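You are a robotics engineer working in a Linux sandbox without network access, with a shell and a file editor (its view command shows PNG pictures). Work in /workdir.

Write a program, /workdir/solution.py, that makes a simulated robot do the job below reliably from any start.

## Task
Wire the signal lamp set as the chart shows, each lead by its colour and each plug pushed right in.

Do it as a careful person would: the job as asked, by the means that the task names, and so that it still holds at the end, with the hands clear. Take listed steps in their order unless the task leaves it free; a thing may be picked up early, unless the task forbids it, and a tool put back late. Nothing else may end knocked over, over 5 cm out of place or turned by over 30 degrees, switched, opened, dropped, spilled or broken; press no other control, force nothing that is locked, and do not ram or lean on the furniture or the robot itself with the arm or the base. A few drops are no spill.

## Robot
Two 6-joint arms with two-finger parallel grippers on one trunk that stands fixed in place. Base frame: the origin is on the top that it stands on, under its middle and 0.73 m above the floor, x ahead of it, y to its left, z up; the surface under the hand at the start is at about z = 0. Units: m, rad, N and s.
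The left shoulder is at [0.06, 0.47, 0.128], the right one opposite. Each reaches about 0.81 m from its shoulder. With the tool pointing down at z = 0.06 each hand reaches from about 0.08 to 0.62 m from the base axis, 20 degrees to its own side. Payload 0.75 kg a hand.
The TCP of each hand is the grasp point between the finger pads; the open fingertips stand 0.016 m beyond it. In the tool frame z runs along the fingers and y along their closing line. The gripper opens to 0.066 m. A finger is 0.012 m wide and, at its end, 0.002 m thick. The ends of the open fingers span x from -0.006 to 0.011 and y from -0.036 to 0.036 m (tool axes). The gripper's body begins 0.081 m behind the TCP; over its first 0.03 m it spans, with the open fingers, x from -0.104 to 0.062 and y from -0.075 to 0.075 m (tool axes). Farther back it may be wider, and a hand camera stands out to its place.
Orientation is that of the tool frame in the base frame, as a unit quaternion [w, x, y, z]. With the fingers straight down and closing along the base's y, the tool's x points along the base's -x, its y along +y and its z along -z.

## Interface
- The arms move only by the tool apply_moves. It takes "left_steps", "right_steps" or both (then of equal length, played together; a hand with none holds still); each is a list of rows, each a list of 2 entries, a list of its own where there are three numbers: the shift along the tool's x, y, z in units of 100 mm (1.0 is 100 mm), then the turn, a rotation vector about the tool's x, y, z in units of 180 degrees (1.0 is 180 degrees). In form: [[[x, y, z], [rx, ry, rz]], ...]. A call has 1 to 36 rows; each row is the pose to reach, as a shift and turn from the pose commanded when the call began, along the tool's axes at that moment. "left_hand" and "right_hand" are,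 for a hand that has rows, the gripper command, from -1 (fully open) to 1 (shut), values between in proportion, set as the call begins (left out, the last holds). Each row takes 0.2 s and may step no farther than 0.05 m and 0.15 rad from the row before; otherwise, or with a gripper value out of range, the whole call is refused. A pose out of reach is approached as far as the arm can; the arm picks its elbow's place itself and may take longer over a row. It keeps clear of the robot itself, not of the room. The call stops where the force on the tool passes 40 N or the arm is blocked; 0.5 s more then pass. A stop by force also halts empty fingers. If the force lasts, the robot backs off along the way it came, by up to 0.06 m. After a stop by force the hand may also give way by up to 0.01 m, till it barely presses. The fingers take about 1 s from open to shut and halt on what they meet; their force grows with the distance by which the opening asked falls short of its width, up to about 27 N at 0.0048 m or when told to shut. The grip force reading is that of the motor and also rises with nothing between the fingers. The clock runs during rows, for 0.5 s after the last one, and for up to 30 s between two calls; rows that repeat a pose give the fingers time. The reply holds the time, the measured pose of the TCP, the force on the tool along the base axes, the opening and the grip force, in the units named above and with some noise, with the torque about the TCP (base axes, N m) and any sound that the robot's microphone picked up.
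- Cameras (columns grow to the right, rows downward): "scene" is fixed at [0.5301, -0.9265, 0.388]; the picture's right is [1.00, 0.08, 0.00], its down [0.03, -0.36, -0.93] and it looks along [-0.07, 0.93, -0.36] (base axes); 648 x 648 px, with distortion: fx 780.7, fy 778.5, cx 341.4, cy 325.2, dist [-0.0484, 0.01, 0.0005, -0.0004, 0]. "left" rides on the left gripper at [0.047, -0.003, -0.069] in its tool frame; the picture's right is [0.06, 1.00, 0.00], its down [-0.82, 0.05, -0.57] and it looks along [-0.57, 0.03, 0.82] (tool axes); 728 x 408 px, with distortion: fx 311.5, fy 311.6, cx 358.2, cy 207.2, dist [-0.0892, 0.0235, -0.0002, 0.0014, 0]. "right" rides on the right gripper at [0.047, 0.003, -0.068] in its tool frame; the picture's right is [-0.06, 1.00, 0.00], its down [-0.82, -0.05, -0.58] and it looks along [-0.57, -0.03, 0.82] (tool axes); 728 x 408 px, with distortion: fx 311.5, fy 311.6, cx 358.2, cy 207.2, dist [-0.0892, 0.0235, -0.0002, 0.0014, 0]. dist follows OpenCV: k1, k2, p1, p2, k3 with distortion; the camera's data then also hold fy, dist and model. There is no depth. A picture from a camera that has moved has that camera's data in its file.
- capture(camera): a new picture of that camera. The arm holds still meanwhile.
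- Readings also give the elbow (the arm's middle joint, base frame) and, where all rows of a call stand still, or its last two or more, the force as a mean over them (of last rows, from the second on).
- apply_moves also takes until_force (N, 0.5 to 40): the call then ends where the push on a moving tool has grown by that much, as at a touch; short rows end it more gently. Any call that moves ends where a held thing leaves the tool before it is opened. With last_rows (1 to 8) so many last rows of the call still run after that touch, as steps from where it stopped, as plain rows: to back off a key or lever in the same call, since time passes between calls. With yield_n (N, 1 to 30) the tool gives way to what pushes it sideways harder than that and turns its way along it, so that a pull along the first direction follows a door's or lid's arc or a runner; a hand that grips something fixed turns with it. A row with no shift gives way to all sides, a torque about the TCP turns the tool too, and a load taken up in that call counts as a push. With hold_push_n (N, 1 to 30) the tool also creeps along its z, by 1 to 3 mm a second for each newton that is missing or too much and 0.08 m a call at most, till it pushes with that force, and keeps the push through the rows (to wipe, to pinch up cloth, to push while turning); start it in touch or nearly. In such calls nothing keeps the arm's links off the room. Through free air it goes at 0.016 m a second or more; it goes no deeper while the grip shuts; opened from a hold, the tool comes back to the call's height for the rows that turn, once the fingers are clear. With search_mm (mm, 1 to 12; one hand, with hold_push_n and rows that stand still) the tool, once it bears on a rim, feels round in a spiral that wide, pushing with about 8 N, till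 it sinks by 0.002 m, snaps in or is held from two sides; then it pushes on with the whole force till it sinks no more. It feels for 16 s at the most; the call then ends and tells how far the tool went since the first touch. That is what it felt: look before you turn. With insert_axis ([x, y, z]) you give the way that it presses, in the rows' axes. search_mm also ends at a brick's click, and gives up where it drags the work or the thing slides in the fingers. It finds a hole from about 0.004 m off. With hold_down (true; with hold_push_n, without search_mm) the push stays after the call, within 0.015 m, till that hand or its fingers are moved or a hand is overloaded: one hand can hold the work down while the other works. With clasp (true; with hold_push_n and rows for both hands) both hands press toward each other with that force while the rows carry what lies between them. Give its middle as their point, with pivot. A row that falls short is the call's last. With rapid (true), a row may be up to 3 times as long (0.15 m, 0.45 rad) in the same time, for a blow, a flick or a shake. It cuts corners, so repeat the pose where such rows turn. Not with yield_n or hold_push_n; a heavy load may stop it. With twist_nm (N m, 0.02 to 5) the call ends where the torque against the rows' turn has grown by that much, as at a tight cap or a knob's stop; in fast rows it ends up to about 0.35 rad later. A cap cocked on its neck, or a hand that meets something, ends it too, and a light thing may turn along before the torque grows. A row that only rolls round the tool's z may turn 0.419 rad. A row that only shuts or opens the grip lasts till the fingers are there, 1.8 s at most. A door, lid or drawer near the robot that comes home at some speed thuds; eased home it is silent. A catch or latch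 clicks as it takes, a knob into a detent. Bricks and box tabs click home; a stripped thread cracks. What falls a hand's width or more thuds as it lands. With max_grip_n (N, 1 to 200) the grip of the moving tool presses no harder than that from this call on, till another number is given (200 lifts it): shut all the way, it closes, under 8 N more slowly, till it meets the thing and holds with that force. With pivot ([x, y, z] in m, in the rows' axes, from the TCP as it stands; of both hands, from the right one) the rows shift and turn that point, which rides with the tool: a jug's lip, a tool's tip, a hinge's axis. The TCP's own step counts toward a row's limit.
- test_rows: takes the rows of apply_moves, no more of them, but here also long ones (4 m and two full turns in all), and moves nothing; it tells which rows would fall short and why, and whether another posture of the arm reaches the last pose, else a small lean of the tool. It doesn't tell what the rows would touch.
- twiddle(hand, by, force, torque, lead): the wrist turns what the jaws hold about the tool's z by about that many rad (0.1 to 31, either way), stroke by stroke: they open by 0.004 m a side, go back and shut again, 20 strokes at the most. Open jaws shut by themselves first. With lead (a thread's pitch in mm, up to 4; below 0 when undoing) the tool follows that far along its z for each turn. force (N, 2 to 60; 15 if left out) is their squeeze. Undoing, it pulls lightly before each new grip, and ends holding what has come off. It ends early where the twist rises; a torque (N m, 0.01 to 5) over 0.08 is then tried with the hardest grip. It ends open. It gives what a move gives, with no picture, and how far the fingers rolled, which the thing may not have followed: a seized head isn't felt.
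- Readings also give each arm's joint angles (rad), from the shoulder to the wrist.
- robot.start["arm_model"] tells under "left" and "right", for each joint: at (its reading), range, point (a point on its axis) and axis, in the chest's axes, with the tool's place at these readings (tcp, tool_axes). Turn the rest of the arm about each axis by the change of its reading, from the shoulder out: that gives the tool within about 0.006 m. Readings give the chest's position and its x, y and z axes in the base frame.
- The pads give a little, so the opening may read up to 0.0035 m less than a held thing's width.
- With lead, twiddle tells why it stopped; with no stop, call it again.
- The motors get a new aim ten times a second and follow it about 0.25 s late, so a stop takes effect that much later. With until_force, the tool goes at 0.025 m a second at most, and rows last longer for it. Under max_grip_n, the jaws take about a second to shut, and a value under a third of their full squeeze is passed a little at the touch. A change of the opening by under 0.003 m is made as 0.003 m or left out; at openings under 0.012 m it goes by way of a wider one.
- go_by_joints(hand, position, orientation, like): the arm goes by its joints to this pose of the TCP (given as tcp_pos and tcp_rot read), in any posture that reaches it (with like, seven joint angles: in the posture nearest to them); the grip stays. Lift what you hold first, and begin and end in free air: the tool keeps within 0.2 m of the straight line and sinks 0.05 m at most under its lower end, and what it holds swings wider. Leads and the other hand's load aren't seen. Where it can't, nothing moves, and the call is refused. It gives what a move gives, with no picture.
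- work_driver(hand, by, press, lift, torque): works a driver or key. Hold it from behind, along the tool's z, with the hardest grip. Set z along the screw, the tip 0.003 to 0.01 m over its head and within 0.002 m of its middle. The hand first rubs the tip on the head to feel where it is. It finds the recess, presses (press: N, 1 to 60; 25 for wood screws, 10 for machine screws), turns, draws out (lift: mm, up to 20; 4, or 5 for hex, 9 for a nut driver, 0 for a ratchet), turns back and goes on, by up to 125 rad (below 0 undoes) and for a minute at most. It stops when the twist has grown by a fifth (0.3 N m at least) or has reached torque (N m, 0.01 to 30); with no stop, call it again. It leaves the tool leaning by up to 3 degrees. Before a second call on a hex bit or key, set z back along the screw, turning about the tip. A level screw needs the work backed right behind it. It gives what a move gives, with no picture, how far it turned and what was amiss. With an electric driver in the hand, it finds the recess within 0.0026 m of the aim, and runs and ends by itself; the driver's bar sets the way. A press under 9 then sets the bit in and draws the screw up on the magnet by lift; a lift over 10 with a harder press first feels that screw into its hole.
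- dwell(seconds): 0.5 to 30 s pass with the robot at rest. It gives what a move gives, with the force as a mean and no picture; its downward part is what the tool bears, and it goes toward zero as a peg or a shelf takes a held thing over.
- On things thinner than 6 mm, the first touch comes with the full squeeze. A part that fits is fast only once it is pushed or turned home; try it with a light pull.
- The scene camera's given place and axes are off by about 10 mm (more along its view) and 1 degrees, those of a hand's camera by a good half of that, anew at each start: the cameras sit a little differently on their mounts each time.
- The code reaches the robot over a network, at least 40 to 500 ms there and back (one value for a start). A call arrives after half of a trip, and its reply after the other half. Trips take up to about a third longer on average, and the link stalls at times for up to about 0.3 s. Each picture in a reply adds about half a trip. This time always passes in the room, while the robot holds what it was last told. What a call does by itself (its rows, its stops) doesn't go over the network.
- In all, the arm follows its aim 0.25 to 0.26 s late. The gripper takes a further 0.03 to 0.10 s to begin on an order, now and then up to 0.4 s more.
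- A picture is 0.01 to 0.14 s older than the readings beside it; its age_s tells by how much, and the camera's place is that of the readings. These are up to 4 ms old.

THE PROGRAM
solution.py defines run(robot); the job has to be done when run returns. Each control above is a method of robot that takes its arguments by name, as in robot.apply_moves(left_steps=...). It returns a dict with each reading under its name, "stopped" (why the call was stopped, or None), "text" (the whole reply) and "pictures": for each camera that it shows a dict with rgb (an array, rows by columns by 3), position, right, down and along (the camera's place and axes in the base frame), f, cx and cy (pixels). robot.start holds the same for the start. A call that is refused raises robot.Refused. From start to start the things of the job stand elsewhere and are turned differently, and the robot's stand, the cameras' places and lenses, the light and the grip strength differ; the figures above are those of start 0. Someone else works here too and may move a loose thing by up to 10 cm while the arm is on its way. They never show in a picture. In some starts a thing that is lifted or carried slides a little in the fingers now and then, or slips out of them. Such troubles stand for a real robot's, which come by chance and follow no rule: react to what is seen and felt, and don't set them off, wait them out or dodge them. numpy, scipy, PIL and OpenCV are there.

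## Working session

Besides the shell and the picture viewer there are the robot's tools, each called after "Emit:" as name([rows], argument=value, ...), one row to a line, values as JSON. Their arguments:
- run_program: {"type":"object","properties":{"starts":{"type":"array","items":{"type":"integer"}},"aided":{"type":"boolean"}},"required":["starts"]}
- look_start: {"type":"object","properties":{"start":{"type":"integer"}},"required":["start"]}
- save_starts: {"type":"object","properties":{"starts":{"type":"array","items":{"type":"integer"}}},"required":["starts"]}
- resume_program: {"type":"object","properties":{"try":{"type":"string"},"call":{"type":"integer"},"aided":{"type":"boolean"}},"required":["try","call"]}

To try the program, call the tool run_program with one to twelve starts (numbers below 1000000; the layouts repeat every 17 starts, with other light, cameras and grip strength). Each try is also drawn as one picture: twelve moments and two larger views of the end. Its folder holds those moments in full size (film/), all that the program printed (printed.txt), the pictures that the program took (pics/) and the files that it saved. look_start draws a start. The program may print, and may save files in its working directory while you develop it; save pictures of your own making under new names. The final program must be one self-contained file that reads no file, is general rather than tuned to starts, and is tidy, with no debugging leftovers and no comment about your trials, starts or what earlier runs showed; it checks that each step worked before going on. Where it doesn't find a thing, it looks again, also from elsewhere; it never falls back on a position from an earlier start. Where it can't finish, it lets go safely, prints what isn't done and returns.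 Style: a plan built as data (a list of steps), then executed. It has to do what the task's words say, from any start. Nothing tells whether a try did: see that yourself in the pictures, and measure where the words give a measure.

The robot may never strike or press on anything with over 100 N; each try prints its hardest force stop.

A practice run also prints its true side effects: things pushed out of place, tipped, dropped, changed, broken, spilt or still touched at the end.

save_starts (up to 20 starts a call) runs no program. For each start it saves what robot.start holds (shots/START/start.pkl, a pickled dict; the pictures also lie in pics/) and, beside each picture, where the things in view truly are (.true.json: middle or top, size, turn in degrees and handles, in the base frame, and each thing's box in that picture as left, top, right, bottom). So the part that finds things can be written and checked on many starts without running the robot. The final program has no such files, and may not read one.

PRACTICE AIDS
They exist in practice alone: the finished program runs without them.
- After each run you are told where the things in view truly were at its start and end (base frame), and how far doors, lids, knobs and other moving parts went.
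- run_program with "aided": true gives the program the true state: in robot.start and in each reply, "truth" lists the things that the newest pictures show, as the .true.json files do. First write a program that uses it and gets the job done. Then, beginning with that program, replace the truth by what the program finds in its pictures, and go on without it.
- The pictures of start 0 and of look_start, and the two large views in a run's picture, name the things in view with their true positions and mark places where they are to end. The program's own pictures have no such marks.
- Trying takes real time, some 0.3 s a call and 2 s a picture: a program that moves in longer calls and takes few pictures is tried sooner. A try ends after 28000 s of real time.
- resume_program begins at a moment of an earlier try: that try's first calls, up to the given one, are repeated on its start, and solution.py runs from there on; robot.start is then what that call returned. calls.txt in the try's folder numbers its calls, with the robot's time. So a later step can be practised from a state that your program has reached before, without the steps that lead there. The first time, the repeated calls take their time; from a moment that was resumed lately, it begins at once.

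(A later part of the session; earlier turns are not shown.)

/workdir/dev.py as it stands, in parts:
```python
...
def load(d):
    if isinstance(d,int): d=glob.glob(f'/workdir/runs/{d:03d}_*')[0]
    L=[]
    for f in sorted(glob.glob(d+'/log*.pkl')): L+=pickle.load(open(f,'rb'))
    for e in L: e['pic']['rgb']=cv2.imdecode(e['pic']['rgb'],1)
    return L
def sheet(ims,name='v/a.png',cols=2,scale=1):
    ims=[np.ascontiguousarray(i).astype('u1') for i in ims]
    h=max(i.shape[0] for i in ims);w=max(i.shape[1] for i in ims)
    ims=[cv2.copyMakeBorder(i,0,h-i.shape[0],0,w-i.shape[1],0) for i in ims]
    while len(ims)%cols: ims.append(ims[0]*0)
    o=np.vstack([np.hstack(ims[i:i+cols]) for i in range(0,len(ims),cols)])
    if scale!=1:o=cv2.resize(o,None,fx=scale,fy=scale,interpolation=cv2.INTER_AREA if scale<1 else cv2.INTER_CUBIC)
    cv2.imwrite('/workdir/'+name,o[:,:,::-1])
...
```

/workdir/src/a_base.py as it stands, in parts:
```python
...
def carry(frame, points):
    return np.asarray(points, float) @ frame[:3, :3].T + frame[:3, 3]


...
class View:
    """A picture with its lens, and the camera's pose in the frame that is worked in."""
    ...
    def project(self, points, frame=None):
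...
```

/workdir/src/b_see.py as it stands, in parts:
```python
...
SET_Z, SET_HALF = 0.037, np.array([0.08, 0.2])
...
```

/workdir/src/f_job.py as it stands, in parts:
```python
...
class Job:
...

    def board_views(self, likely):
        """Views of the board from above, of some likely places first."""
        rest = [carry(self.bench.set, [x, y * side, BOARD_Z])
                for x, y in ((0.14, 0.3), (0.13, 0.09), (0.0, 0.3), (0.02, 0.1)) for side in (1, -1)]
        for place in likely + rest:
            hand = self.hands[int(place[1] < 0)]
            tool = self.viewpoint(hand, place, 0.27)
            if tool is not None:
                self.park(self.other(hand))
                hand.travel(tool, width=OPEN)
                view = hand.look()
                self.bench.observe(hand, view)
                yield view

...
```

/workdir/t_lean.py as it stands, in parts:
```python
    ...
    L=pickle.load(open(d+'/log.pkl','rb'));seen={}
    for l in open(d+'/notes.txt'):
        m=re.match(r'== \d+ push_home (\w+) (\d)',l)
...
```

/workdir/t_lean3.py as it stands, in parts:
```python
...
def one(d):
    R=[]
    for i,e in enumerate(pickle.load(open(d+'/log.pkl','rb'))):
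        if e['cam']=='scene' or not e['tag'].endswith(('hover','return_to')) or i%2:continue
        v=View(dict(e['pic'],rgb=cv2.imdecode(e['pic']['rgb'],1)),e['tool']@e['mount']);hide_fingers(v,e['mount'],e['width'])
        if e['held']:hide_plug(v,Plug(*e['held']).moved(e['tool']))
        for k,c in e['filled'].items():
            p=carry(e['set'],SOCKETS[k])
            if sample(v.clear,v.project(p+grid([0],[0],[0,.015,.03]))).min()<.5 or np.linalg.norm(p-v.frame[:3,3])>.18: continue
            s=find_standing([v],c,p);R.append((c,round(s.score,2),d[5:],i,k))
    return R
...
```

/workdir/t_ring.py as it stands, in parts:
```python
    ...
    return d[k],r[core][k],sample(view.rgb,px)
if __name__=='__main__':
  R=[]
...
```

```bash
cd /workdir && cat > tops.py <<'EOF'
# tops.py RUN[:start].. : last overhead view (inspect) of each try, rectified onto the set's top
from dev import *
def top(e,w=500,h=300):
    rgb=cv2.imdecode(e['pic']['rgb'],1);v=View(dict(e['pic'],rgb=rgb),e['tool']@e['mount'])
    X,Y=np.meshgrid(np.linspace(.2,-.1,h),np.linspace(.25,-.25,w),indexing='ij')
    P=v.project(carry(e['set'],np.stack([X,Y,0*X+SET_Z],-1).reshape(-1,3))).reshape(h,w,2).astype('f4')
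    return cv2.remap(rgb,P[...,0],P[...,1],cv2.INTER_LINEAR)
if __name__=='__main__':
  ims=[]
  for r in sys.argv[1:]:
    for d in sorted(glob.glob(f'runs/{r.replace(":","_start")}*')):
        L=pickle.load(open(d+'/log.pkl','rb'));E=[e for e in L if 'inspect' in e['tag']]
        if E:
            im=top(E[0]);cv2.putText(im,d[6:8]+':'+d[14:],(3,20),0,.6,(0,255,0),2);ims.append(im)
  sheet(ims,cols=3)
EOF
python tops.py 057; cp v/a.png v/b.png; python tops.py 058; sed -n 1,60p src/b_see.py
```

```text
# ------------------------------------------------------- seeing the fingers

# One finger's outline (tool axes, y from its pad): back, tip's outer and inner corners, pad.
FINGER = np.array([[0.0127, 0.0114, -0.006], [0.0084, 0.0016, 0.016], [0.0084, 0.0, 0.016],
                   [-0.0016, 0.0, 0.016], [-0.0165, 0.0041, -0.025]])


def grid(*ranges):
    return np.stack(np.meshgrid(*ranges, indexing="ij"), -1).reshape(-1, len(ranges))


def span(half, step):
    count = int(round(half / step))
    return np.arange(-count, count + 1) * step


def finger_edges(width):
    """Points on both fingers' outlines, and for each a point a little farther round."""
    corners = FINGER + [0, width / 2, 0]
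    points, onward = [], []
    for side in (1, -1):
        for index, count in ((0, 10), (2, 8), (3, 12)):
            first, second = corners[index:index + 2] * [1, side, 1]
            share = np.linspace(0.1, 0.9, count)[:, None]
            points.append(first + share * (second - first))
            onward.append(first + (share - 0.01 * side) * (second - first))
    return np.vstack(points), np.vstack(onward)


def fit_mount(view, given, width):
    """The hand camera's pose in the tool, from its view of the fingers, and the share that fits."""
    points, onward = finger_edges(width)

    def outline(change):
        frame = given @ nudge(change)
        pixels = view.project(points, frame)
        return pixels, sideways(pixels, view.project(onward, frame))

    light = view.rgb.max(axis=2)
    shade = blur(np.log(light + 20), 2)
    shifts = grid(span(0.016, 0.001), span(0.016, 0.001), span(0.028, 0.002))
    pixels = view.project(points - (shifts @ given[:3, :3].T)[:, None], given)
    normals = outline(np.zeros(6))[1]
    steps = sample(shade, pixels + 5 * normals) - sample(shade, pixels - 5 * normals)
    shift = shifts[np.clip(steps, -0.6, 0.6).mean(axis=1).argmax()]
    dark = -blur(light, 0.8)
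    change, seen, fits = fit_outline(lambda probes: sample(dark, probes), view.clear, outline,
                                     [*shift, 0, 0, 0], [0.02] * 6, (8, 5, 3, 2, 2), 15)
    return given @ nudge(change), np.sum(fits & seen) / max(np.sum(seen), 30)


def hide_fingers(view, mount, width):
    """Marks the pixels that the hand's own fingers cover."""
    back = FINGER[1] + 1.6 * (FINGER[0] - FINGER[1])
    pad = FINGER[3] + 1.6 * (FINGER[4] - FINGER[3])
    corners = np.vstack([back, FINGER, pad]) + [0, width / 2, 0]
    covered = np.zeros(view.clear.shape, np.uint8)
    for side in (1, -1):
        pixels = view.project(corners * [1, side, 1], mount)
```

View /workdir/v/b.png

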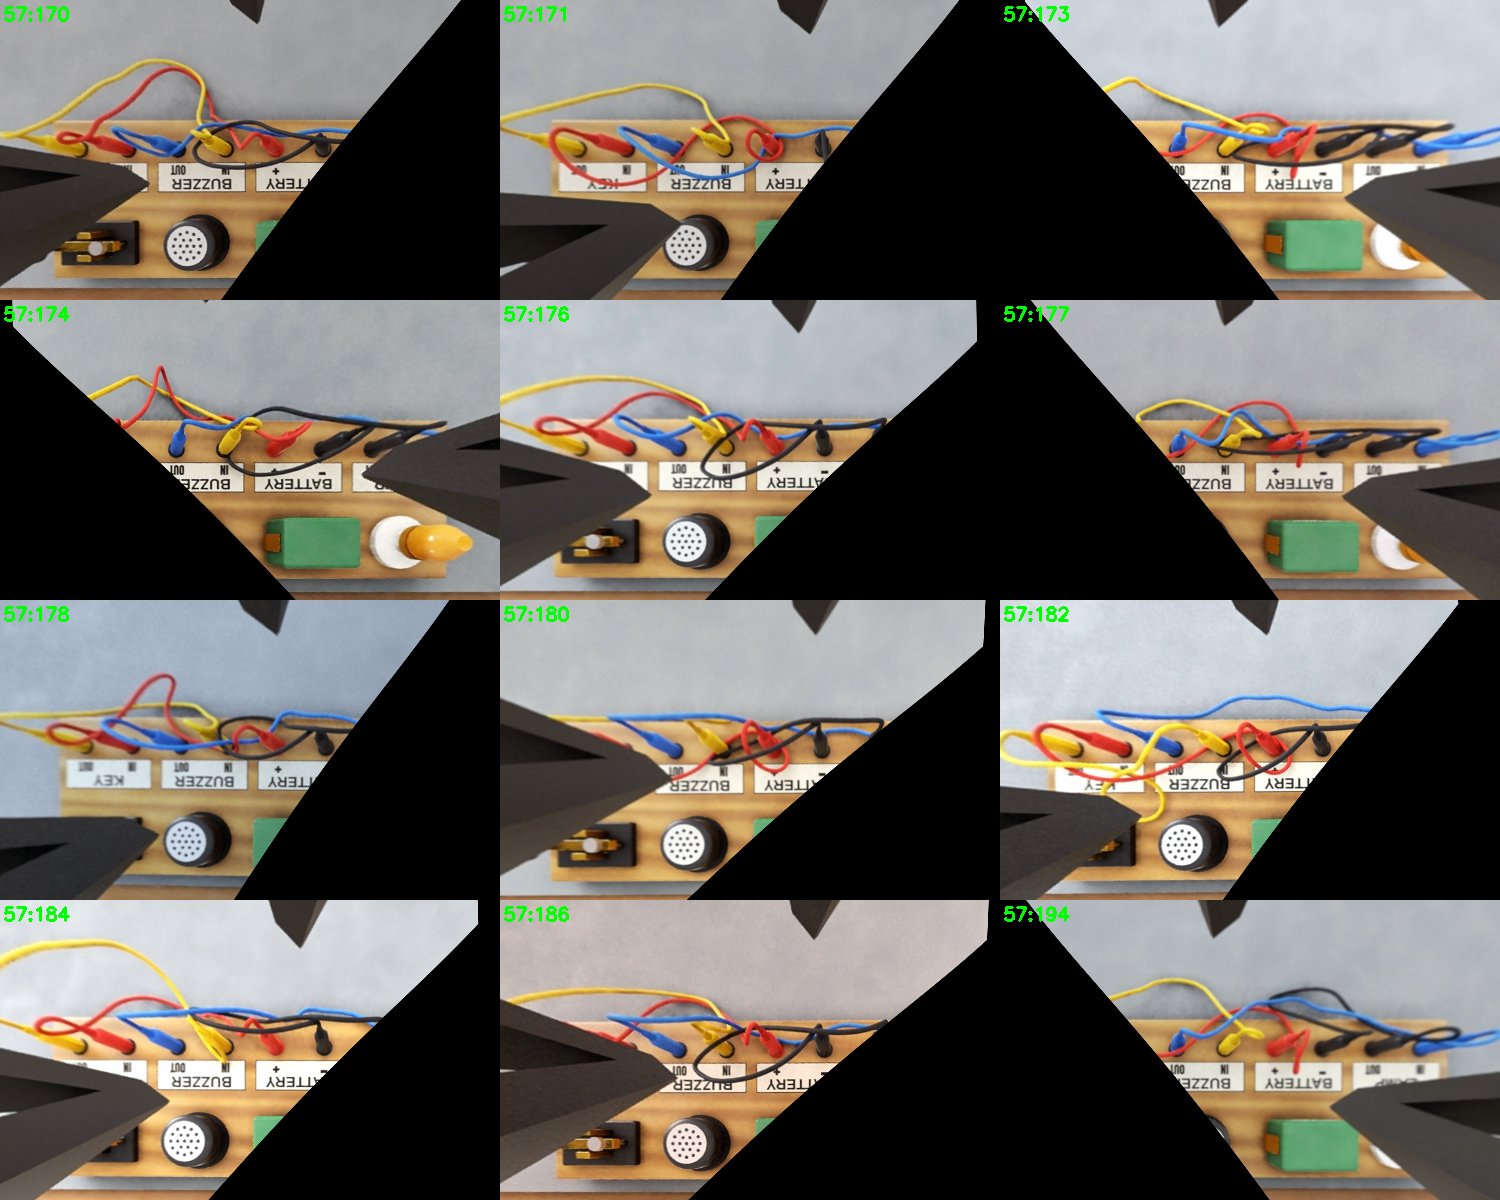

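View /workdir/v/a.png

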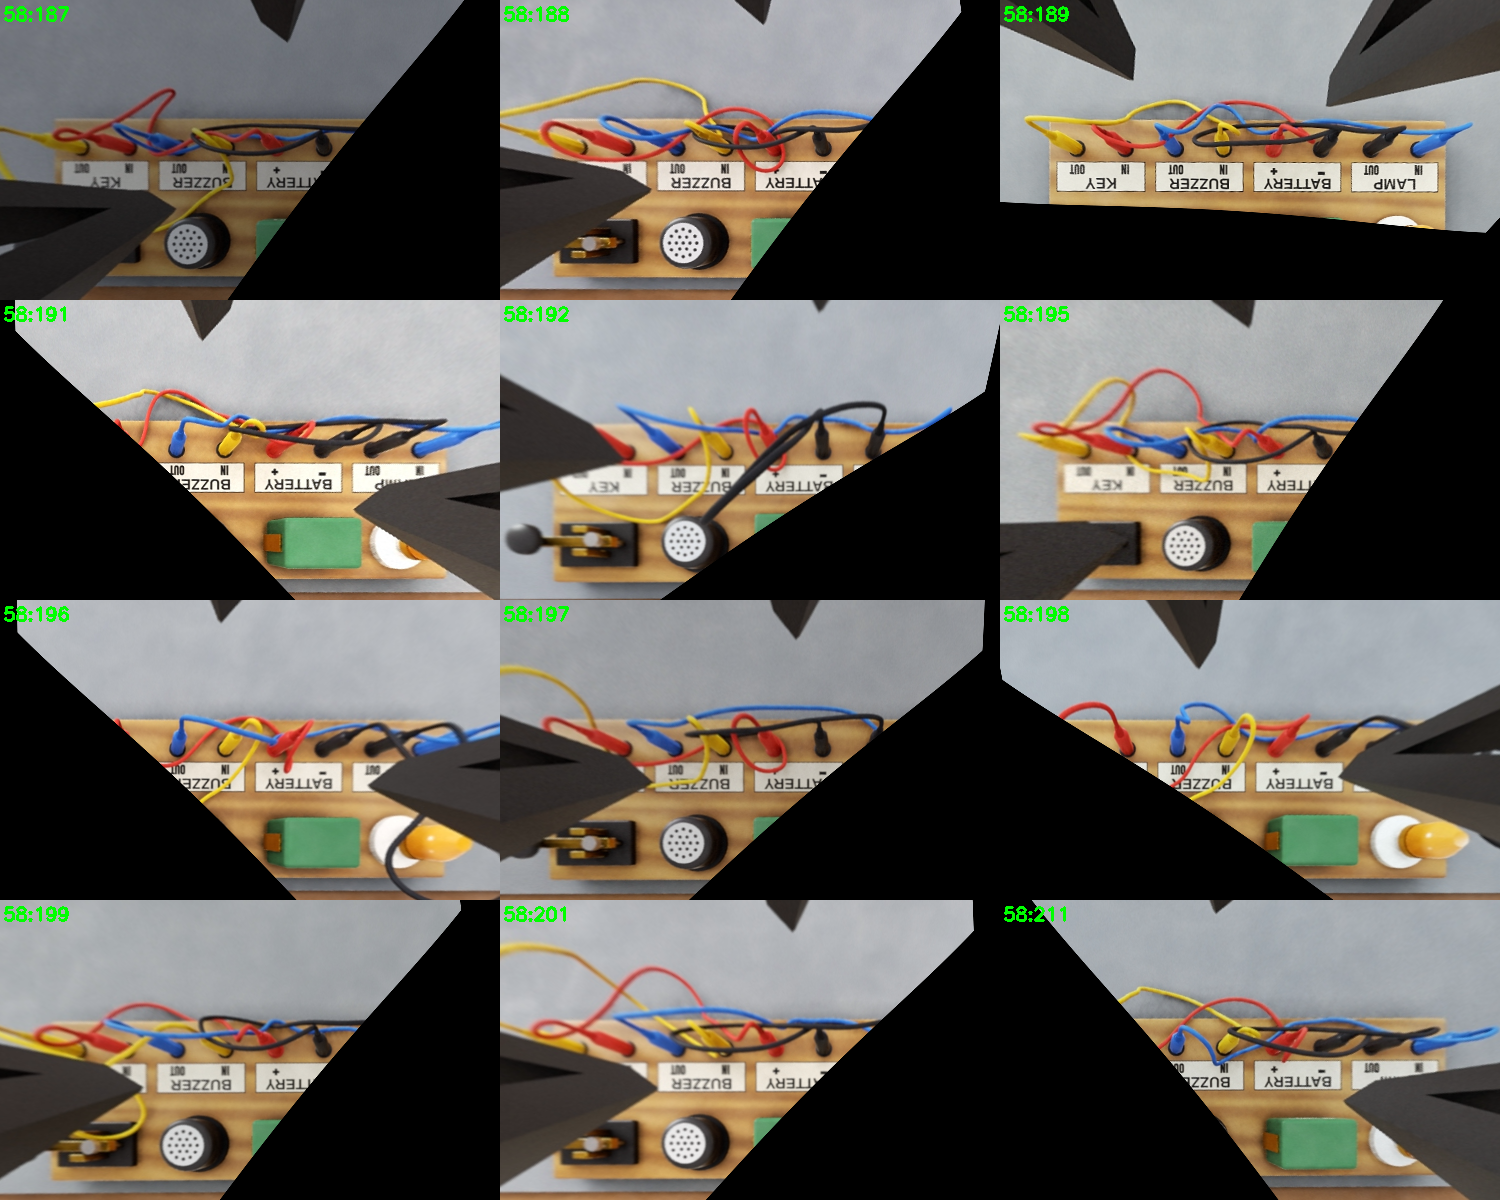

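```bash
cd /workdir; cat > picks.py <<'EOF'
# picks.py colour socket RUN[:start].. : first overhead view at that pick, rectified onto the board
from dev import *
import re
def top(e,sg,w=400,h=330):
    rgb=cv2.imdecode(e['pic']['rgb'],1);v=View(dict(e['pic'],rgb=rgb),e['tool']@e['mount'])
    X,Y=np.meshgrid(np.linspace(.27,-.06,h),np.linspace(.2,-.2,w)+sg*.18,indexing='ij')
    P=v.project(carry(e['set'],np.stack([X,Y,0*X+.02],-1).reshape(-1,3))).reshape(h,w,2).astype('f4')
    return cv2.remap(rgb,P[...,0],P[...,1],cv2.INTER_LINEAR)
ims=[];c,s=sys.argv[1:3]
for r in sys.argv[3:]:
    for d in sorted(glob.glob(f'runs/{r.replace(":","_start")}*')):
        L=pickle.load(open(d+'/log.pkl','rb'));m=re.search(r'== (\d+) pick %s %s'%(c,s),open(d+'/notes.txt').read())
        if not m:continue
        E=[e for e in L if e['n']>int(m[1]) and 'board_views' in e['tag']]
        im=top(E[0],1 if c in('black','yellow') else -1);cv2.putText(im,d[6:8]+':'+d[14:],(3,20),0,.6,(0,255,0),2);ims.append(im)
sheet(ims,cols=4)
EOF
python picks.py black 1 057; cp v/a.png v/b.png; python picks.py black 2 058; cp v/a.png v/c.png;  python picks.py black 1 058
```

```text
(no output)
```

View /workdir/v/b.png

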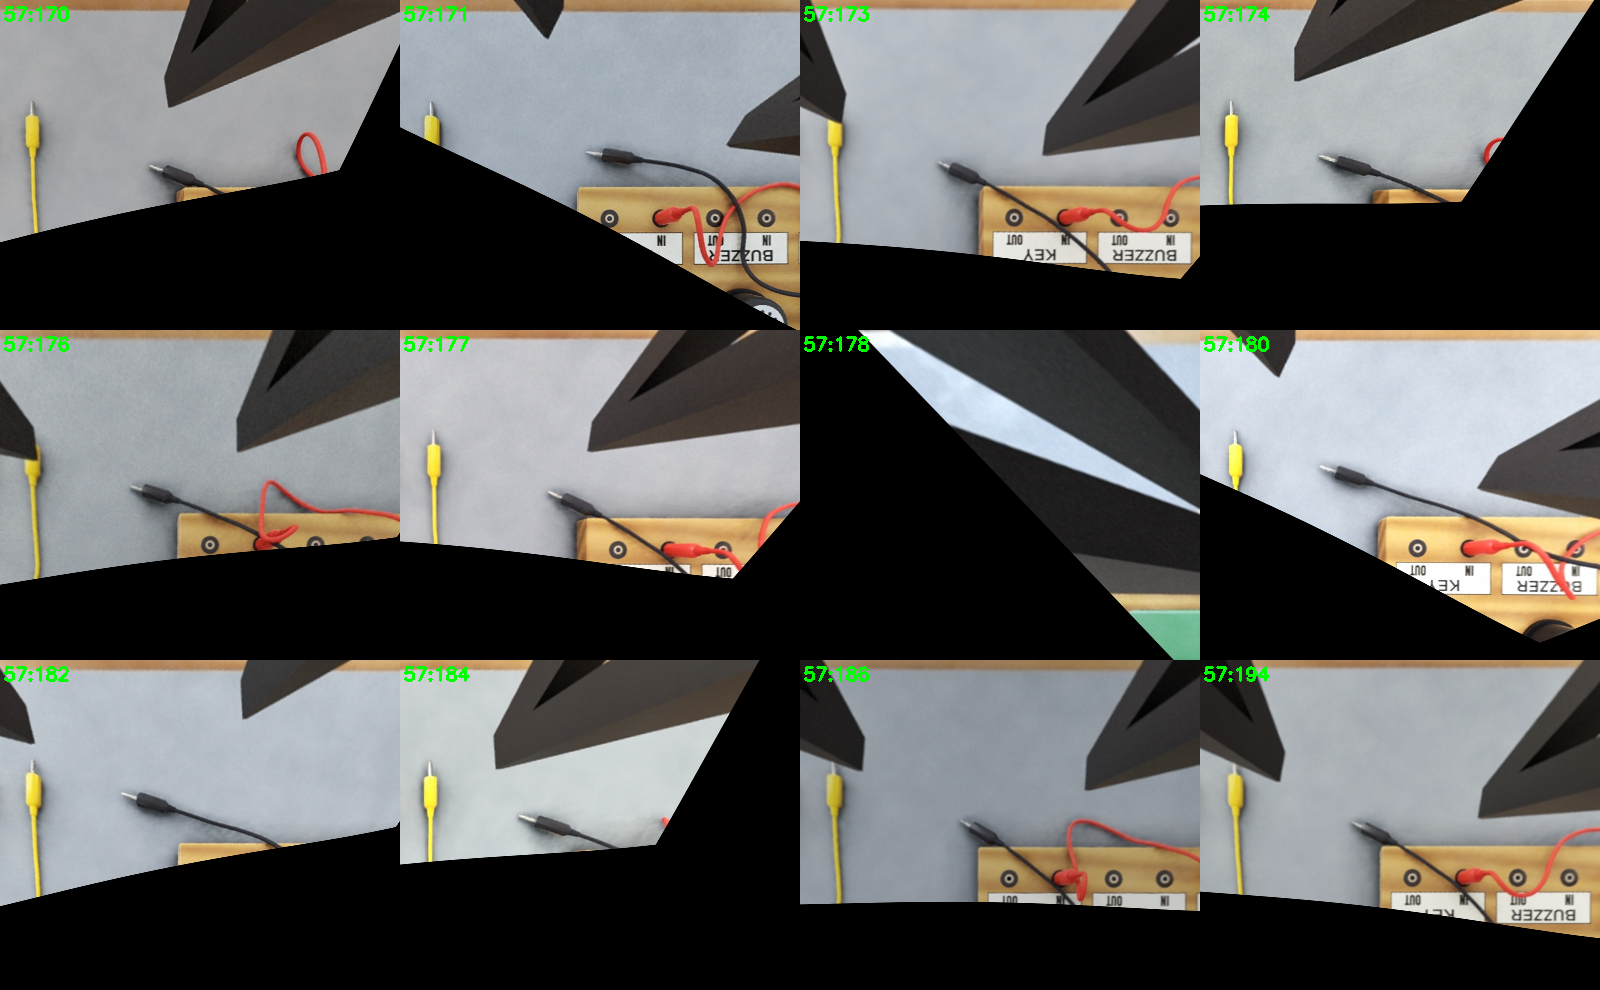

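View /workdir/v/c.png

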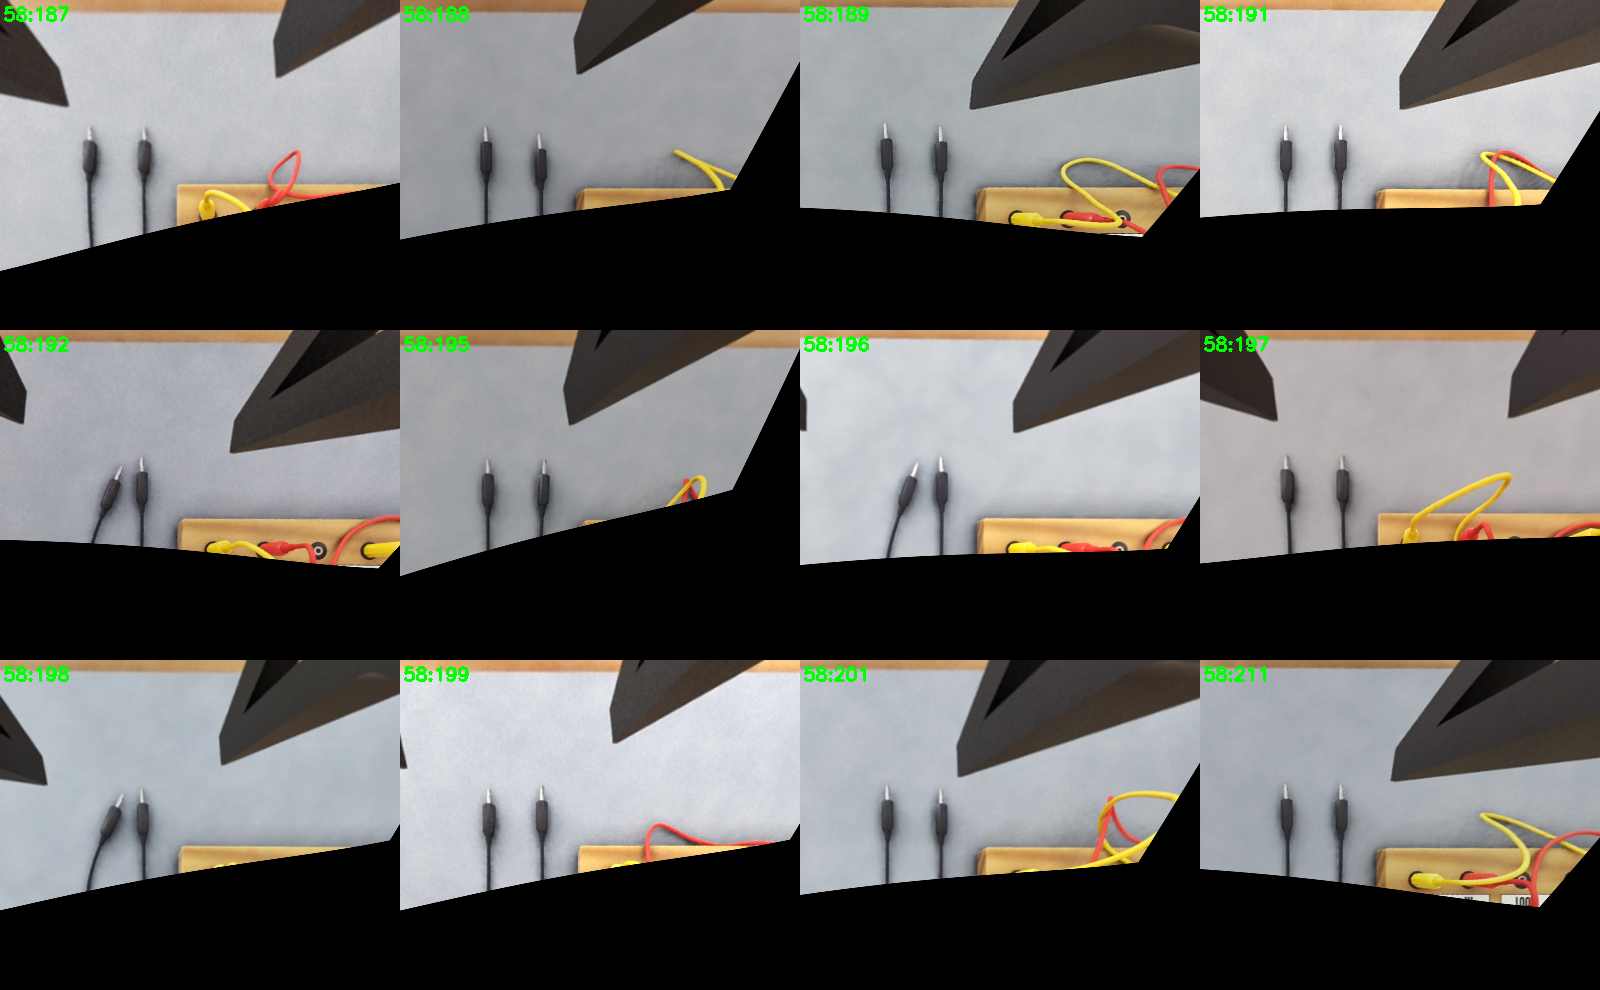

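View /workdir/v/a.png

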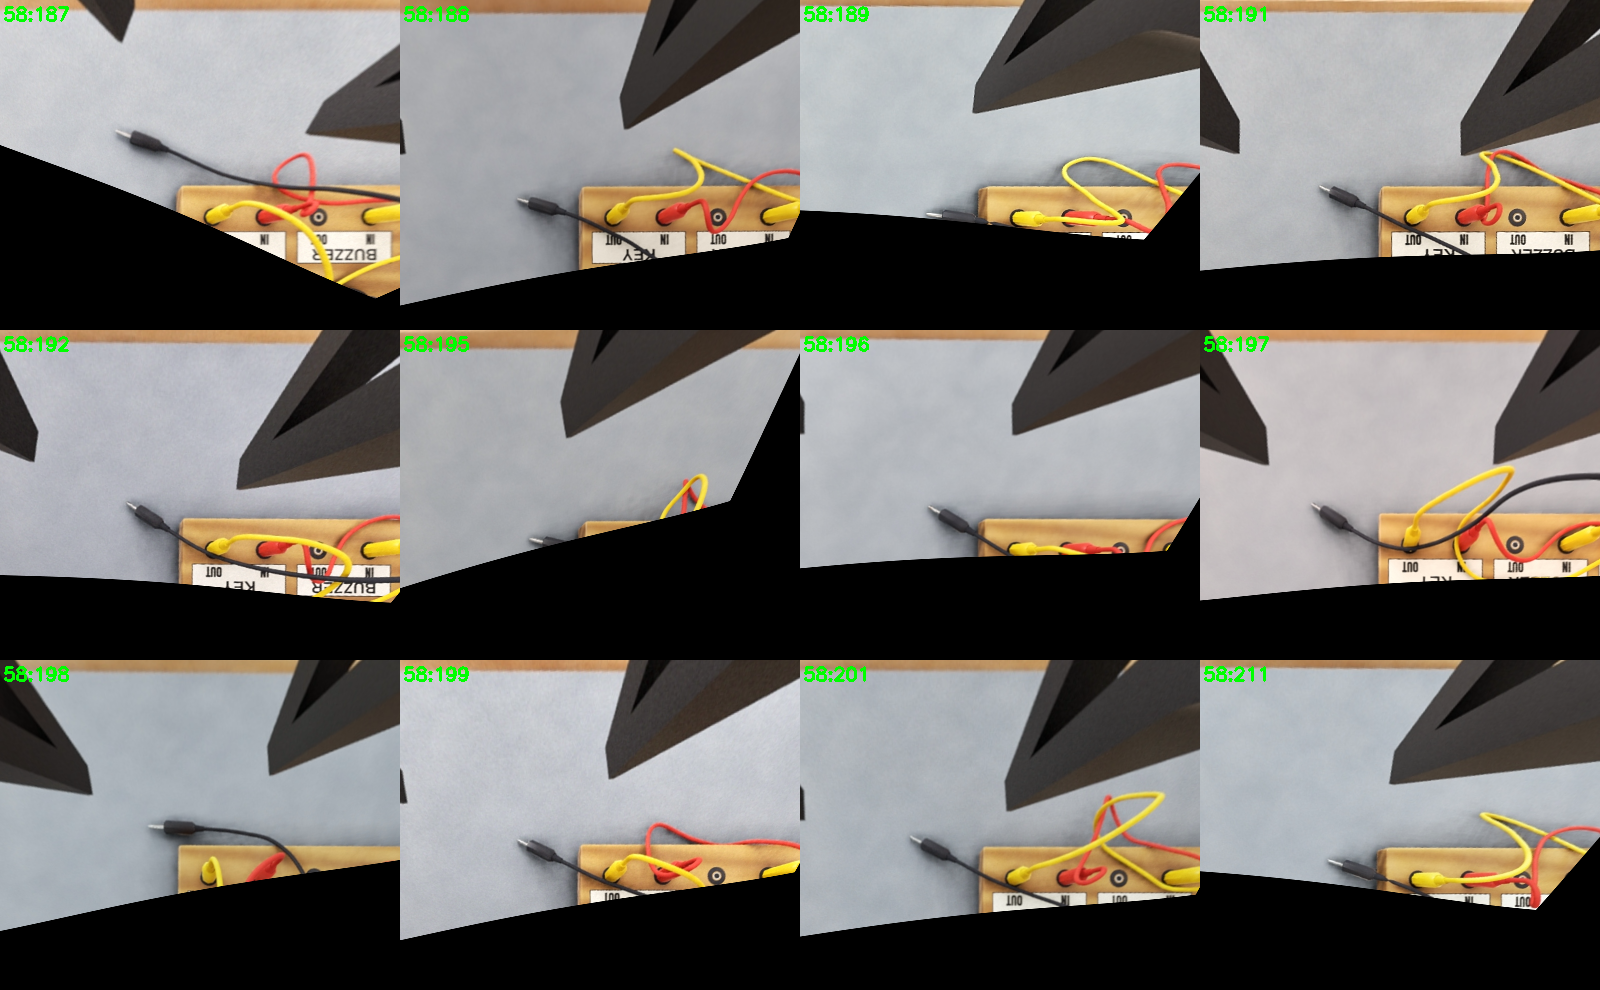

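```bash
cd /workdir; cat src/d_hand.py src/e_bench.py; cat old/x_film2.py strip.py; diff snap/src057/f_job.py src/f_job.py
```

```text
# ---------------------------------------------------------------- the hands

OPEN = 0.066
FRICTION = np.radians([0.28, 0.7, 0.36, 0.3, 0.4, 0.45])    # how far each joint trails its command
STIFFNESS = np.array([80, 220, 240, 35, 75, 15])            # of each joint, N m per rad


class Hand:
    """One arm. Poses given to it are true ones; it allows for joint offsets and friction."""

    def __init__(self, robot, side, home):
        self.robot, self.side, self.sign = robot, side, 1 if side == "left" else -1
        self.model = robot.start["arm_model"][side]
        self.linkage = Linkage(self.model, np.array(robot.start["chest position"]))
        self.offsets = np.zeros(6)      # true joint angles less the read ones
        self.lead = np.zeros(6)         # commanded joint angles less the read ones
        self.held = None                # the plug in the fingers, in tool axes
        self.shut_at = 0.0              # the opening at which the fingers last came to rest
        self.socket = None              # the socket that it came to last
        self.home = home                # the sockets where a snap was heard
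        self.note(robot.start)
        self.given = self.mount = inverse(self.read) @ camera_pose(self.capture())
        self.mounts = []

    def capture(self):
        return self.robot.capture(camera=self.side)["pictures"][self.side]

    def note(self, reply):
        axes = np.eye(3)
        for axis, angle, at in zip(self.model["axis"], reply[f"{self.side}_joint angles"], self.model["at"]):
            axes = axes @ turn(np.multiply(axis, angle - at))
        axes = Rotation.from_matrix(axes @ np.transpose(self.model["tool_axes"])).as_matrix()
        self.read = pose(reply[f"{self.side}_tcp_pos"], axes)
        self.width = reply[f"{self.side}_grip_width"]
        self.force = np.array(reply[f"{self.side}_ft_force"])
        if "snap" in reply["text"]:
            self.home.add(self.socket)

    def shifted(self, tool, offsets):
        q = self.linkage.joints(tool)
        return self.linkage.tool(q + offsets) @ inverse(self.linkage.tool(q)) @ tool

    @property
    def tool(self):
        return self.shifted(self.read, self.offsets)

    @property
    def command(self):
        return self.shifted(self.read, self.lead)

    @property
    def has_body(self):
        """Whether the fingers have shut on something as thick as a plug's body."""
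        return 0.009 < self.width < 0.0135

    def slack(self, tool):
        return min(self.linkage.slack(tool), self.linkage.slack(self.shifted(tool, -self.offsets)))

    def look(self, learn_mount=False):
        view = View(self.capture())
        if learn_mount:
            mount, share = fit_mount(view, self.given, self.width)
            if share > 0.75:
                self.mounts.append(mount)
                axes = Rotation.from_matrix([mount[:3, :3] for mount in self.mounts]).mean().as_matrix()
                self.mount = pose(np.mean(self.mounts, axis=0)[:3, 3], axes)
        view.frame = self.tool @ self.mount
        hide_fingers(view, self.mount, self.width)
        return view

    def find_held(self, view, colour):
        """The held plug as a view of this hand's camera shows it, where no other lead is in the way."""
        view = copy(view)
        view.frame = self.mount
        for other in set(COLOURS) - {colour, "black"}:
            view.clear = view.clear * (1 - cv2.dilate(lead_mask(view, other), disc(1)))
        return find_held(view, colour, self.held)

    def play(self, commands, width=None, **options):
        """Sends commanded poses as rows."""
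        if width is not None:
            options[f"{self.side}_hand"] = float(1 - 2 * width / OPEN)
        poses = [self.command]
        for command in commands:
            before = poses[-1]
            step = inverse(before) @ command
            change = np.r_[step[:3, 3], turn_of(step)]
            count = int(max(np.linalg.norm(change[:3]) / 0.045, np.linalg.norm(change[3:]) / 0.14)) + 1
            poses += [before @ nudge(change * (k + 1) / count) for k in range(count)]
        for i in range(0, len(poses) - 1, 36):
            steps = [inverse(poses[i]) @ command for command in poses[i + 1:i + 37]]
            rows = [[(step[:3, 3] * 10).tolist(), (turn_of(step) / np.pi).tolist()] for step in steps]
            reply = self.robot.apply_moves(**{f"{self.side}_steps": rows}, **options)
            self.note(reply)
            self.lead = self.linkage.joints(poses[i] @ steps[-1]) - self.linkage.joints(self.read)
            stopped = reply["stopped"] or ("out of reach" in reply["text"] and "out of reach")
            if stopped:
                self.lead = np.zeros(6)
            if self.held and self.width < self.shut_at - 0.0025:
                self.held = None
                raise Trouble("the plug slipped from the fingers")
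            if stopped:
                raise Trouble(f"the {self.side} hand was stopped: {stopped}")

    def follow(self, way, touching=False, **options):
        """Goes through poses as they are read, each joint's command leading it by its friction."""
        now, lead, commands = self.linkage.joints(self.read), self.lead, []
        for tool in way + way[-1:] * 2:
            q = self.linkage.joints(tool)
            lead = np.clip(lead + 8 * (q - now), -FRICTION, FRICTION)
            commands.append(self.shifted(tool, lead))
            now = q
        self.play(commands, **options)
        if not touching:
            self.lead = lead

    def line(self, first, last, step):
        """Poses along a way: straight where it is short, else as the joints turn evenly."""
        whole, turning = inverse(first) @ last, np.abs(self.linkage.joints(last) - self.linkage.joints(first))
        change = np.r_[whole[:3, 3], turn_of(whole)]
        count = int(max(np.linalg.norm(change[:3]) / step, np.linalg.norm(change[3:]) / 0.09,
                        turning.max() / 0.1)) + 1
        return [first @ nudge(change * k / count) if turning.max() < 0.6
                else self.linkage.between(first, last, k / count) for k in range(1, count)] + [last]

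    def move(self, *tools, step=0.025, **options):
        stops = [self.read] + [self.shifted(tool, -self.offsets) for tool in tools]
        self.follow([tool for leg in zip(stops, stops[1:]) for tool in self.line(*leg, step)], **options)

    def raised(self, tool, height):
        """The pose with the fingertips at least that high, drawn in as the reach asks."""
        rise = height - carry(tool, PAD)[2]
        return self.linkage.drawn_in(pose(rise * UP) @ tool) if rise > 0 else tool

    def leaned(self, tool):
        """The pose, leaned about the fingertips toward the shoulder as far as the reach asks."""
        tip = carry(tool, PAD)
        hinge = unit(np.cross(tip - self.linkage.shoulder, UP))
        options = []
        for angle in range(0, 61, 5):
            lean = self.linkage.drawn_in(nudge([0, 0, 0, *hinge * np.radians(angle)], tip) @ tool)
            missed = np.linalg.norm(carry(lean, PAD) - tip)
            options.append((missed + 0.0002 * angle + 0.1 * max(3 - self.slack(lean), 0), lean))
        return cheapest(options)

    def travel(self, tool, height=0.16, **options):
        """Goes up, across and down."""
        self.move(self.raised(self.tool, height), self.raised(tool, height), tool, **options)

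    def trace(self, point, places, **options):
        """Takes a point of the tool through places close by, the wrist's joints staying as they are."""
        levers = self.linkage.levers(self.linkage.joints(self.read), point)[:3]
        changes = (places - carry(self.tool, point)) @ np.linalg.inv(levers)
        self.follow([self.shifted(self.read, np.r_[change, 0, 0, 0]) for change in changes], **options)

    def shift(self, point, place):
        """Eases a point of the tool to a place close by."""
        self.trace(point, place + np.linspace(0.8, 0, 5)[:, None] ** 2 * (carry(self.tool, point) - place))

    def settle(self, point, place, within, tries=3):
        """Shifts again while the point is off its place; its height counts half."""
        for _ in range(tries):
            if np.linalg.norm((place - carry(self.tool, point)) * [1, 1, 0.5]) > within:
                self.shift(point, place)

    def grip(self, width, force=200):
        self.play([self.command], width, max_grip_n=force)
        self.shut_at = self.width

    def let_go(self, width):
        self.held = None
        self.grip(width)

    def let_up(self):
        """Stops bearing on what the fingers touch."""
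        self.play([self.read] * 2)

    def shove(self, point, place, push):
        """Pushes down with a force, or pulls, while steering a point of the tool to stay over a place."""
        levers = self.linkage.levers(self.linkage.joints(self.read), point)
        way = (place - carry(self.tool, point)) * LEVEL - 0.001 * np.sign(push) * UP
        change = np.r_[way @ np.linalg.inv(levers[:3]), 0, 0, 0]
        lead = np.clip(4 * change, -FRICTION, FRICTION) - push * levers @ UP / STIFFNESS
        self.play([self.shifted(self.read, change + lead)] * 3)

    def bear_down(self, force, commands, **options):
        self.play(commands, hold_push_n=force, insert_axis=(-self.command[2, :3]).tolist(), **options)
        self.lead = self.linkage.levers(self.linkage.joints(self.read)) @ -self.force / STIFFNESS


# ------------------------------------------------------- what is known so far

def gripper_hull(width):
    """Points on the gripper's outside (tool axes), the fingertips first."""
    half = width / 2
    corners = np.array([[-0.0016, half + 0.001, 0.016], [0.0084, half + 0.001, 0.016],
                        [-0.006, half + 0.007, 0.004], [0.011, half + 0.007, 0.004],
                        [-0.011, half + 0.014, -0.01], [0.014, half + 0.014, -0.01],
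                        [-0.018, half + 0.024, -0.03], [0.018, half + 0.024, -0.03],
                        [-0.022, half + 0.036, -0.055], [0.022, half + 0.036, -0.055],
                        *grid([-0.035, 0.0, 0.035], [0.0, 0.025, 0.05, 0.075], [-0.081, -0.11]),
                        *grid([0.04, 0.062], [0.0, 0.02], [-0.066, -0.095]),
                        *grid([-0.07, -0.104], [0.0, 0.022], [-0.094, -0.12]),
                        *grid([-0.035, 0.035], [0.035], [-0.15, -0.2, -0.23])])
    return np.stack([corners, corners * [1, -1, 1]], axis=1).reshape(-1, 3)


# Lamp, battery, buzzer and key, and the set's base: middle (x, y), half size (x, y) and top.
BLOCKS = np.array([[-0.035, -0.147, 0.025, 0.025, 0.089], [-0.035, -0.049, 0.025, 0.04, 0.078],
                   [-0.035, 0.049, 0.027, 0.027, 0.07], [-0.035, 0.147, 0.035, 0.045, 0.078],
                   [0.0, 0.0, *SET_HALF, SET_Z]])


class Bench:
    """Where the set and the chart stand and how the arms' readings are off, kept up by each look."""

    def __init__(self, hands):
        self.hands = hands
        self.state = np.zeros(15)       # the set's x, y and turn; each arm's joint offsets
        self.doubt = np.diag(np.r_[0.3, 0.3, 0.5, np.tile(np.radians([0.6, 0.6, 0.8, 2, 2, 2]), 2)] ** 2)
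        self.set = self.chart = None
        self.shifted = False            # whether the set may have moved since its place was last made sure of
        self.filled = {}                # socket: colour

    def socket(self, index):
        return carry(self.set, SOCKETS[index])

    def seated(self, index, gap=-PIN):
        """A plug upright over a socket, its tip a gap above it."""
        return Plug(self.socket(index) + (BODY_MIDDLE + gap) * UP, -UP)

    def loosen(self, by):
        """Allows for the set having slid by about so much."""
        self.doubt[:3, :3] += np.diag(np.array([by, by, 5 * by]) ** 2)

    def learn(self, hand, view, sighting):
        """A Kalman update from the set as one hand's camera saw it."""
        own = 3 + 6 * self.hands.index(hand) + np.arange(6)
        seen = hand.mount @ inverse(view.frame) @ sighting.frame
        pivot = carry(inverse(sighting.frame), sighting.pivot)

        def error(state):
            off = inverse(nudge([*state[:2], 0, 0, 0, state[2]])) @ hand.shifted(hand.read, state[own]) @ seen
            return np.r_[carry(off, pivot) - pivot, turn_of(off)]

        if self.set is None:
            self.state[:3] = *sighting.frame[:2, 3], np.radians(heading_of(sighting.frame[:3, 0]))
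        now = error(self.state)
        slopes = np.column_stack([error(self.state + step) - now for step in np.eye(15) * 1e-5]) / 1e-5
        self.doubt[own, own] += np.radians([0.04, 0.06, 0.08, 0.1, 0.15, 0.1]) ** 2
        away = np.linalg.norm(sighting.pivot - view.frame[:3, 3])
        noise = np.diag(np.repeat([0.003 * away, 0.008 + 0.3 / sighting.hits], 3) ** 2)
        if now @ np.linalg.solve(slopes @ self.doubt @ slopes.T + noise, now) > 40:
            self.loosen(np.linalg.norm(now[:2]) + abs(now[5]) / 5)
        gain = self.doubt @ slopes.T @ np.linalg.inv(slopes @ self.doubt @ slopes.T + noise)
        self.state -= gain @ now
        self.doubt -= gain @ slopes @ self.doubt
        self.set = nudge([*self.state[:2], 0, 0, 0, self.state[2]])
        for arm, offsets in zip(self.hands, self.state[3:].reshape(2, 6)):
            arm.offsets = offsets.copy()
        view.frame = hand.tool @ hand.mount

    def observe(self, hand, view, widely=False):
        """Looks for the set in a hand's view and learns from it. Tells whether it was there."""
        bare = copy(view)
        for index in self.filled:
            hide_plug(bare, self.seated(index))
        if hand.held:
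            hide_plug(bare, hand.held.moved(hand.tool))
        if widely:
            frames = slid(pose([0.43, 0, 0]), span(0.16, 0.01), span(0.25, 0.0125), span(0.49, 0.07))
            sighting = find_face(bare, SET_FACE, frames, tries=6)
            if sighting and sighting.hits < max(100, 3 * sighting.misses):
                sighting = None
        else:
            sighting = best_sighting([fit_face(bare, SET_FACE, self.set, 0.004)])
            if not sighting or sighting.hits < 4 * sighting.misses:
                frames = slid(self.set, span(0.005, 0.005), span(0.005, 0.005), [0])
                around = slid(self.set, span(0.024, 0.006), span(0.024, 0.006), span(0.07, 0.035))
                sighting = best_sighting([fit_face(bare, SET_FACE, frame, 0.006) for frame in frames]
                                         + [sighting, find_face(bare, SET_FACE, around)])
        if sighting:
            before = self.set
            self.learn(hand, view, sighting)
            moved = 0 if before is None else np.abs(carry(self.set - before, SOCKETS)).max()
            self.shifted = moved > 0.03 if widely else self.shifted or moved > 0.006
        return sighting is not None

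    def clearance(self, hand, tool, width, socket=None):
        """The least gap from a hand in this pose to the set, its plugs, the board and the chart."""
        hull = carry(tool, gripper_hull(width))
        points = carry(inverse(self.set), hull)
        plugs = [[*SOCKETS[index, :2], 0.006, 0.006, SET_Z + 0.045] for index in self.filled if index != socket]
        blocks = np.array([*BLOCKS, *plugs])
        beyond = np.dstack([np.abs(points[:, None, :2] - blocks[:, :2]) - blocks[:, 2:4],
                            points[:, None, 2] - blocks[:, 4]])
        gaps = [np.min(np.linalg.norm(np.maximum(beyond, 0), axis=2) + np.minimum(beyond.max(axis=2), 0)),
                points[12:, 2].min() - BOARD_Z]
        if self.chart is not None:
            elbow, wrist, _ = hand.linkage.links(hand.linkage.joints(tool))
            arm = np.vstack([np.linspace(hand.linkage.shoulder, elbow, 10), np.linspace(elbow, wrist, 10)])
            for part, thickness in ((hull, 0.01), (arm, 0.035)):
                on_sheet = carry(inverse(self.chart @ SHEET), part) + [SHEET_HALF[0], 0, 0]
                beyond = np.maximum(np.abs(on_sheet) - [*SHEET_HALF, 0], 0)
                gaps.append(np.linalg.norm(beyond, axis=1).min() - thickness)
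        return min(gaps)

    def strain(self, hand, tool, width, socket=None):
        """A cost for a pose that is near the arm's limits or near things; infinite if it can't be."""
        slack = hand.slack(tool)
        gap = self.clearance(hand, tool, width, socket) if slack > 0 else 0
        if gap <= 0:
            return np.inf
        elbow = np.degrees(hand.linkage.joints(tool)[2])
        return np.maximum([10 - slack, 16 - 1000 * gap, 40 - elbow], 0) ** 2 @ [0.15, 0.15, 0.07]
_play=Hand.play
def play(h,commands,width=None,**o):
    if len(commands)>5 and not o and h.held:
        for i in range(0,len(commands),FSTEP):
            _play(h,commands[i:i+FSTEP],width);h.robot.capture(camera='scene')
    else:_play(h,commands,width,**o)
Hand.play=play;FSTEP=4
def enter(*a):TROUBLES.extend([0]*MOST);raise Abort('done')
Job.enter=enter
# strip.py RUN:start x y z size [cols] : crops of all scene pictures
from dev import *
d=sorted(glob.glob(f'runs/{sys.argv[1].replace(":","_start")}*'))[0];L=load(d);ims=[];s=int(sys.argv[5]);cols=int((sys.argv[6:]+[5])[0])
for i,e in enumerate(L):
    if e['cam']!='scene':continue
    c=View(e['pic']).project(np.array(sys.argv[2:5],float));im=cv2.resize(cv2.getRectSubPix(e['pic']['rgb'],(s,s*3//4),tuple(map(float,c))),(1500//cols,1125//cols),interpolation=cv2.INTER_CUBIC)
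    cv2.putText(im,'%d %s'%(i,e['tag'].split('/')[-1]),(3,1125//cols-5),0,.5,(0,255,0),2);ims.append(im)
sheet(ims[:4*cols],cols=cols)
708,709c708,709
<             if not hand.held and hand.width < 0.02:
<                 hand.grip(0.024)
---
>             if hand.width < 0.02:
>                 hand.grip(0 if hand.held else 0.024)
733,736c733,741
<     """Lead by lead and from the middle of the row outward; a long lead comes last, outer end first."""
<     leads = [sorted((socket for socket, each in enumerate(wiring) if each == colour), key=lambda s: abs(s - 3.5))
<              for colour in COLOURS]
<     long = [lead for lead in leads if np.ptp(lead) > 4]
---
>     """Fills sockets before cords come to hang over them.
> 
>     Leads that span a few sockets go first, from the middle of the row outward; then those that span none;
>     last a long one, outer end first.
>     """
>     def turn_for(socket):
>         length = np.ptp([other for other, colour in enumerate(wiring) if colour == wiring[socket]])
>         return length > 4, length == 1, abs(socket - 3.5) * (-1 if length > 4 else 1)
> 
738,742c743,746
<     for lead in [lead for lead in leads if lead not in long] + [lead[::-1] for lead in long]:
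<         for socket in lead:
<             colour, name = wiring[socket], SOCKET_NAMES[socket]
<             plan += [Step(f"put a {colour} plug into {name}", ["pick", "make_upright", "plug_in"], (colour, socket), 5),
<                      Step(f"push the {colour} plug in {name} right in", ["push_home"], (colour, socket), 3)]
---
>     for socket in sorted(range(len(wiring)), key=turn_for):
>         colour, name = wiring[socket], SOCKET_NAMES[socket]
>         plan += [Step(f"put a {colour} plug into {name}", ["pick", "make_upright", "plug_in"], (colour, socket), 5),
>                  Step(f"push the {colour} plug in {name} right in", ["push_home"], (colour, socket), 3)]
```

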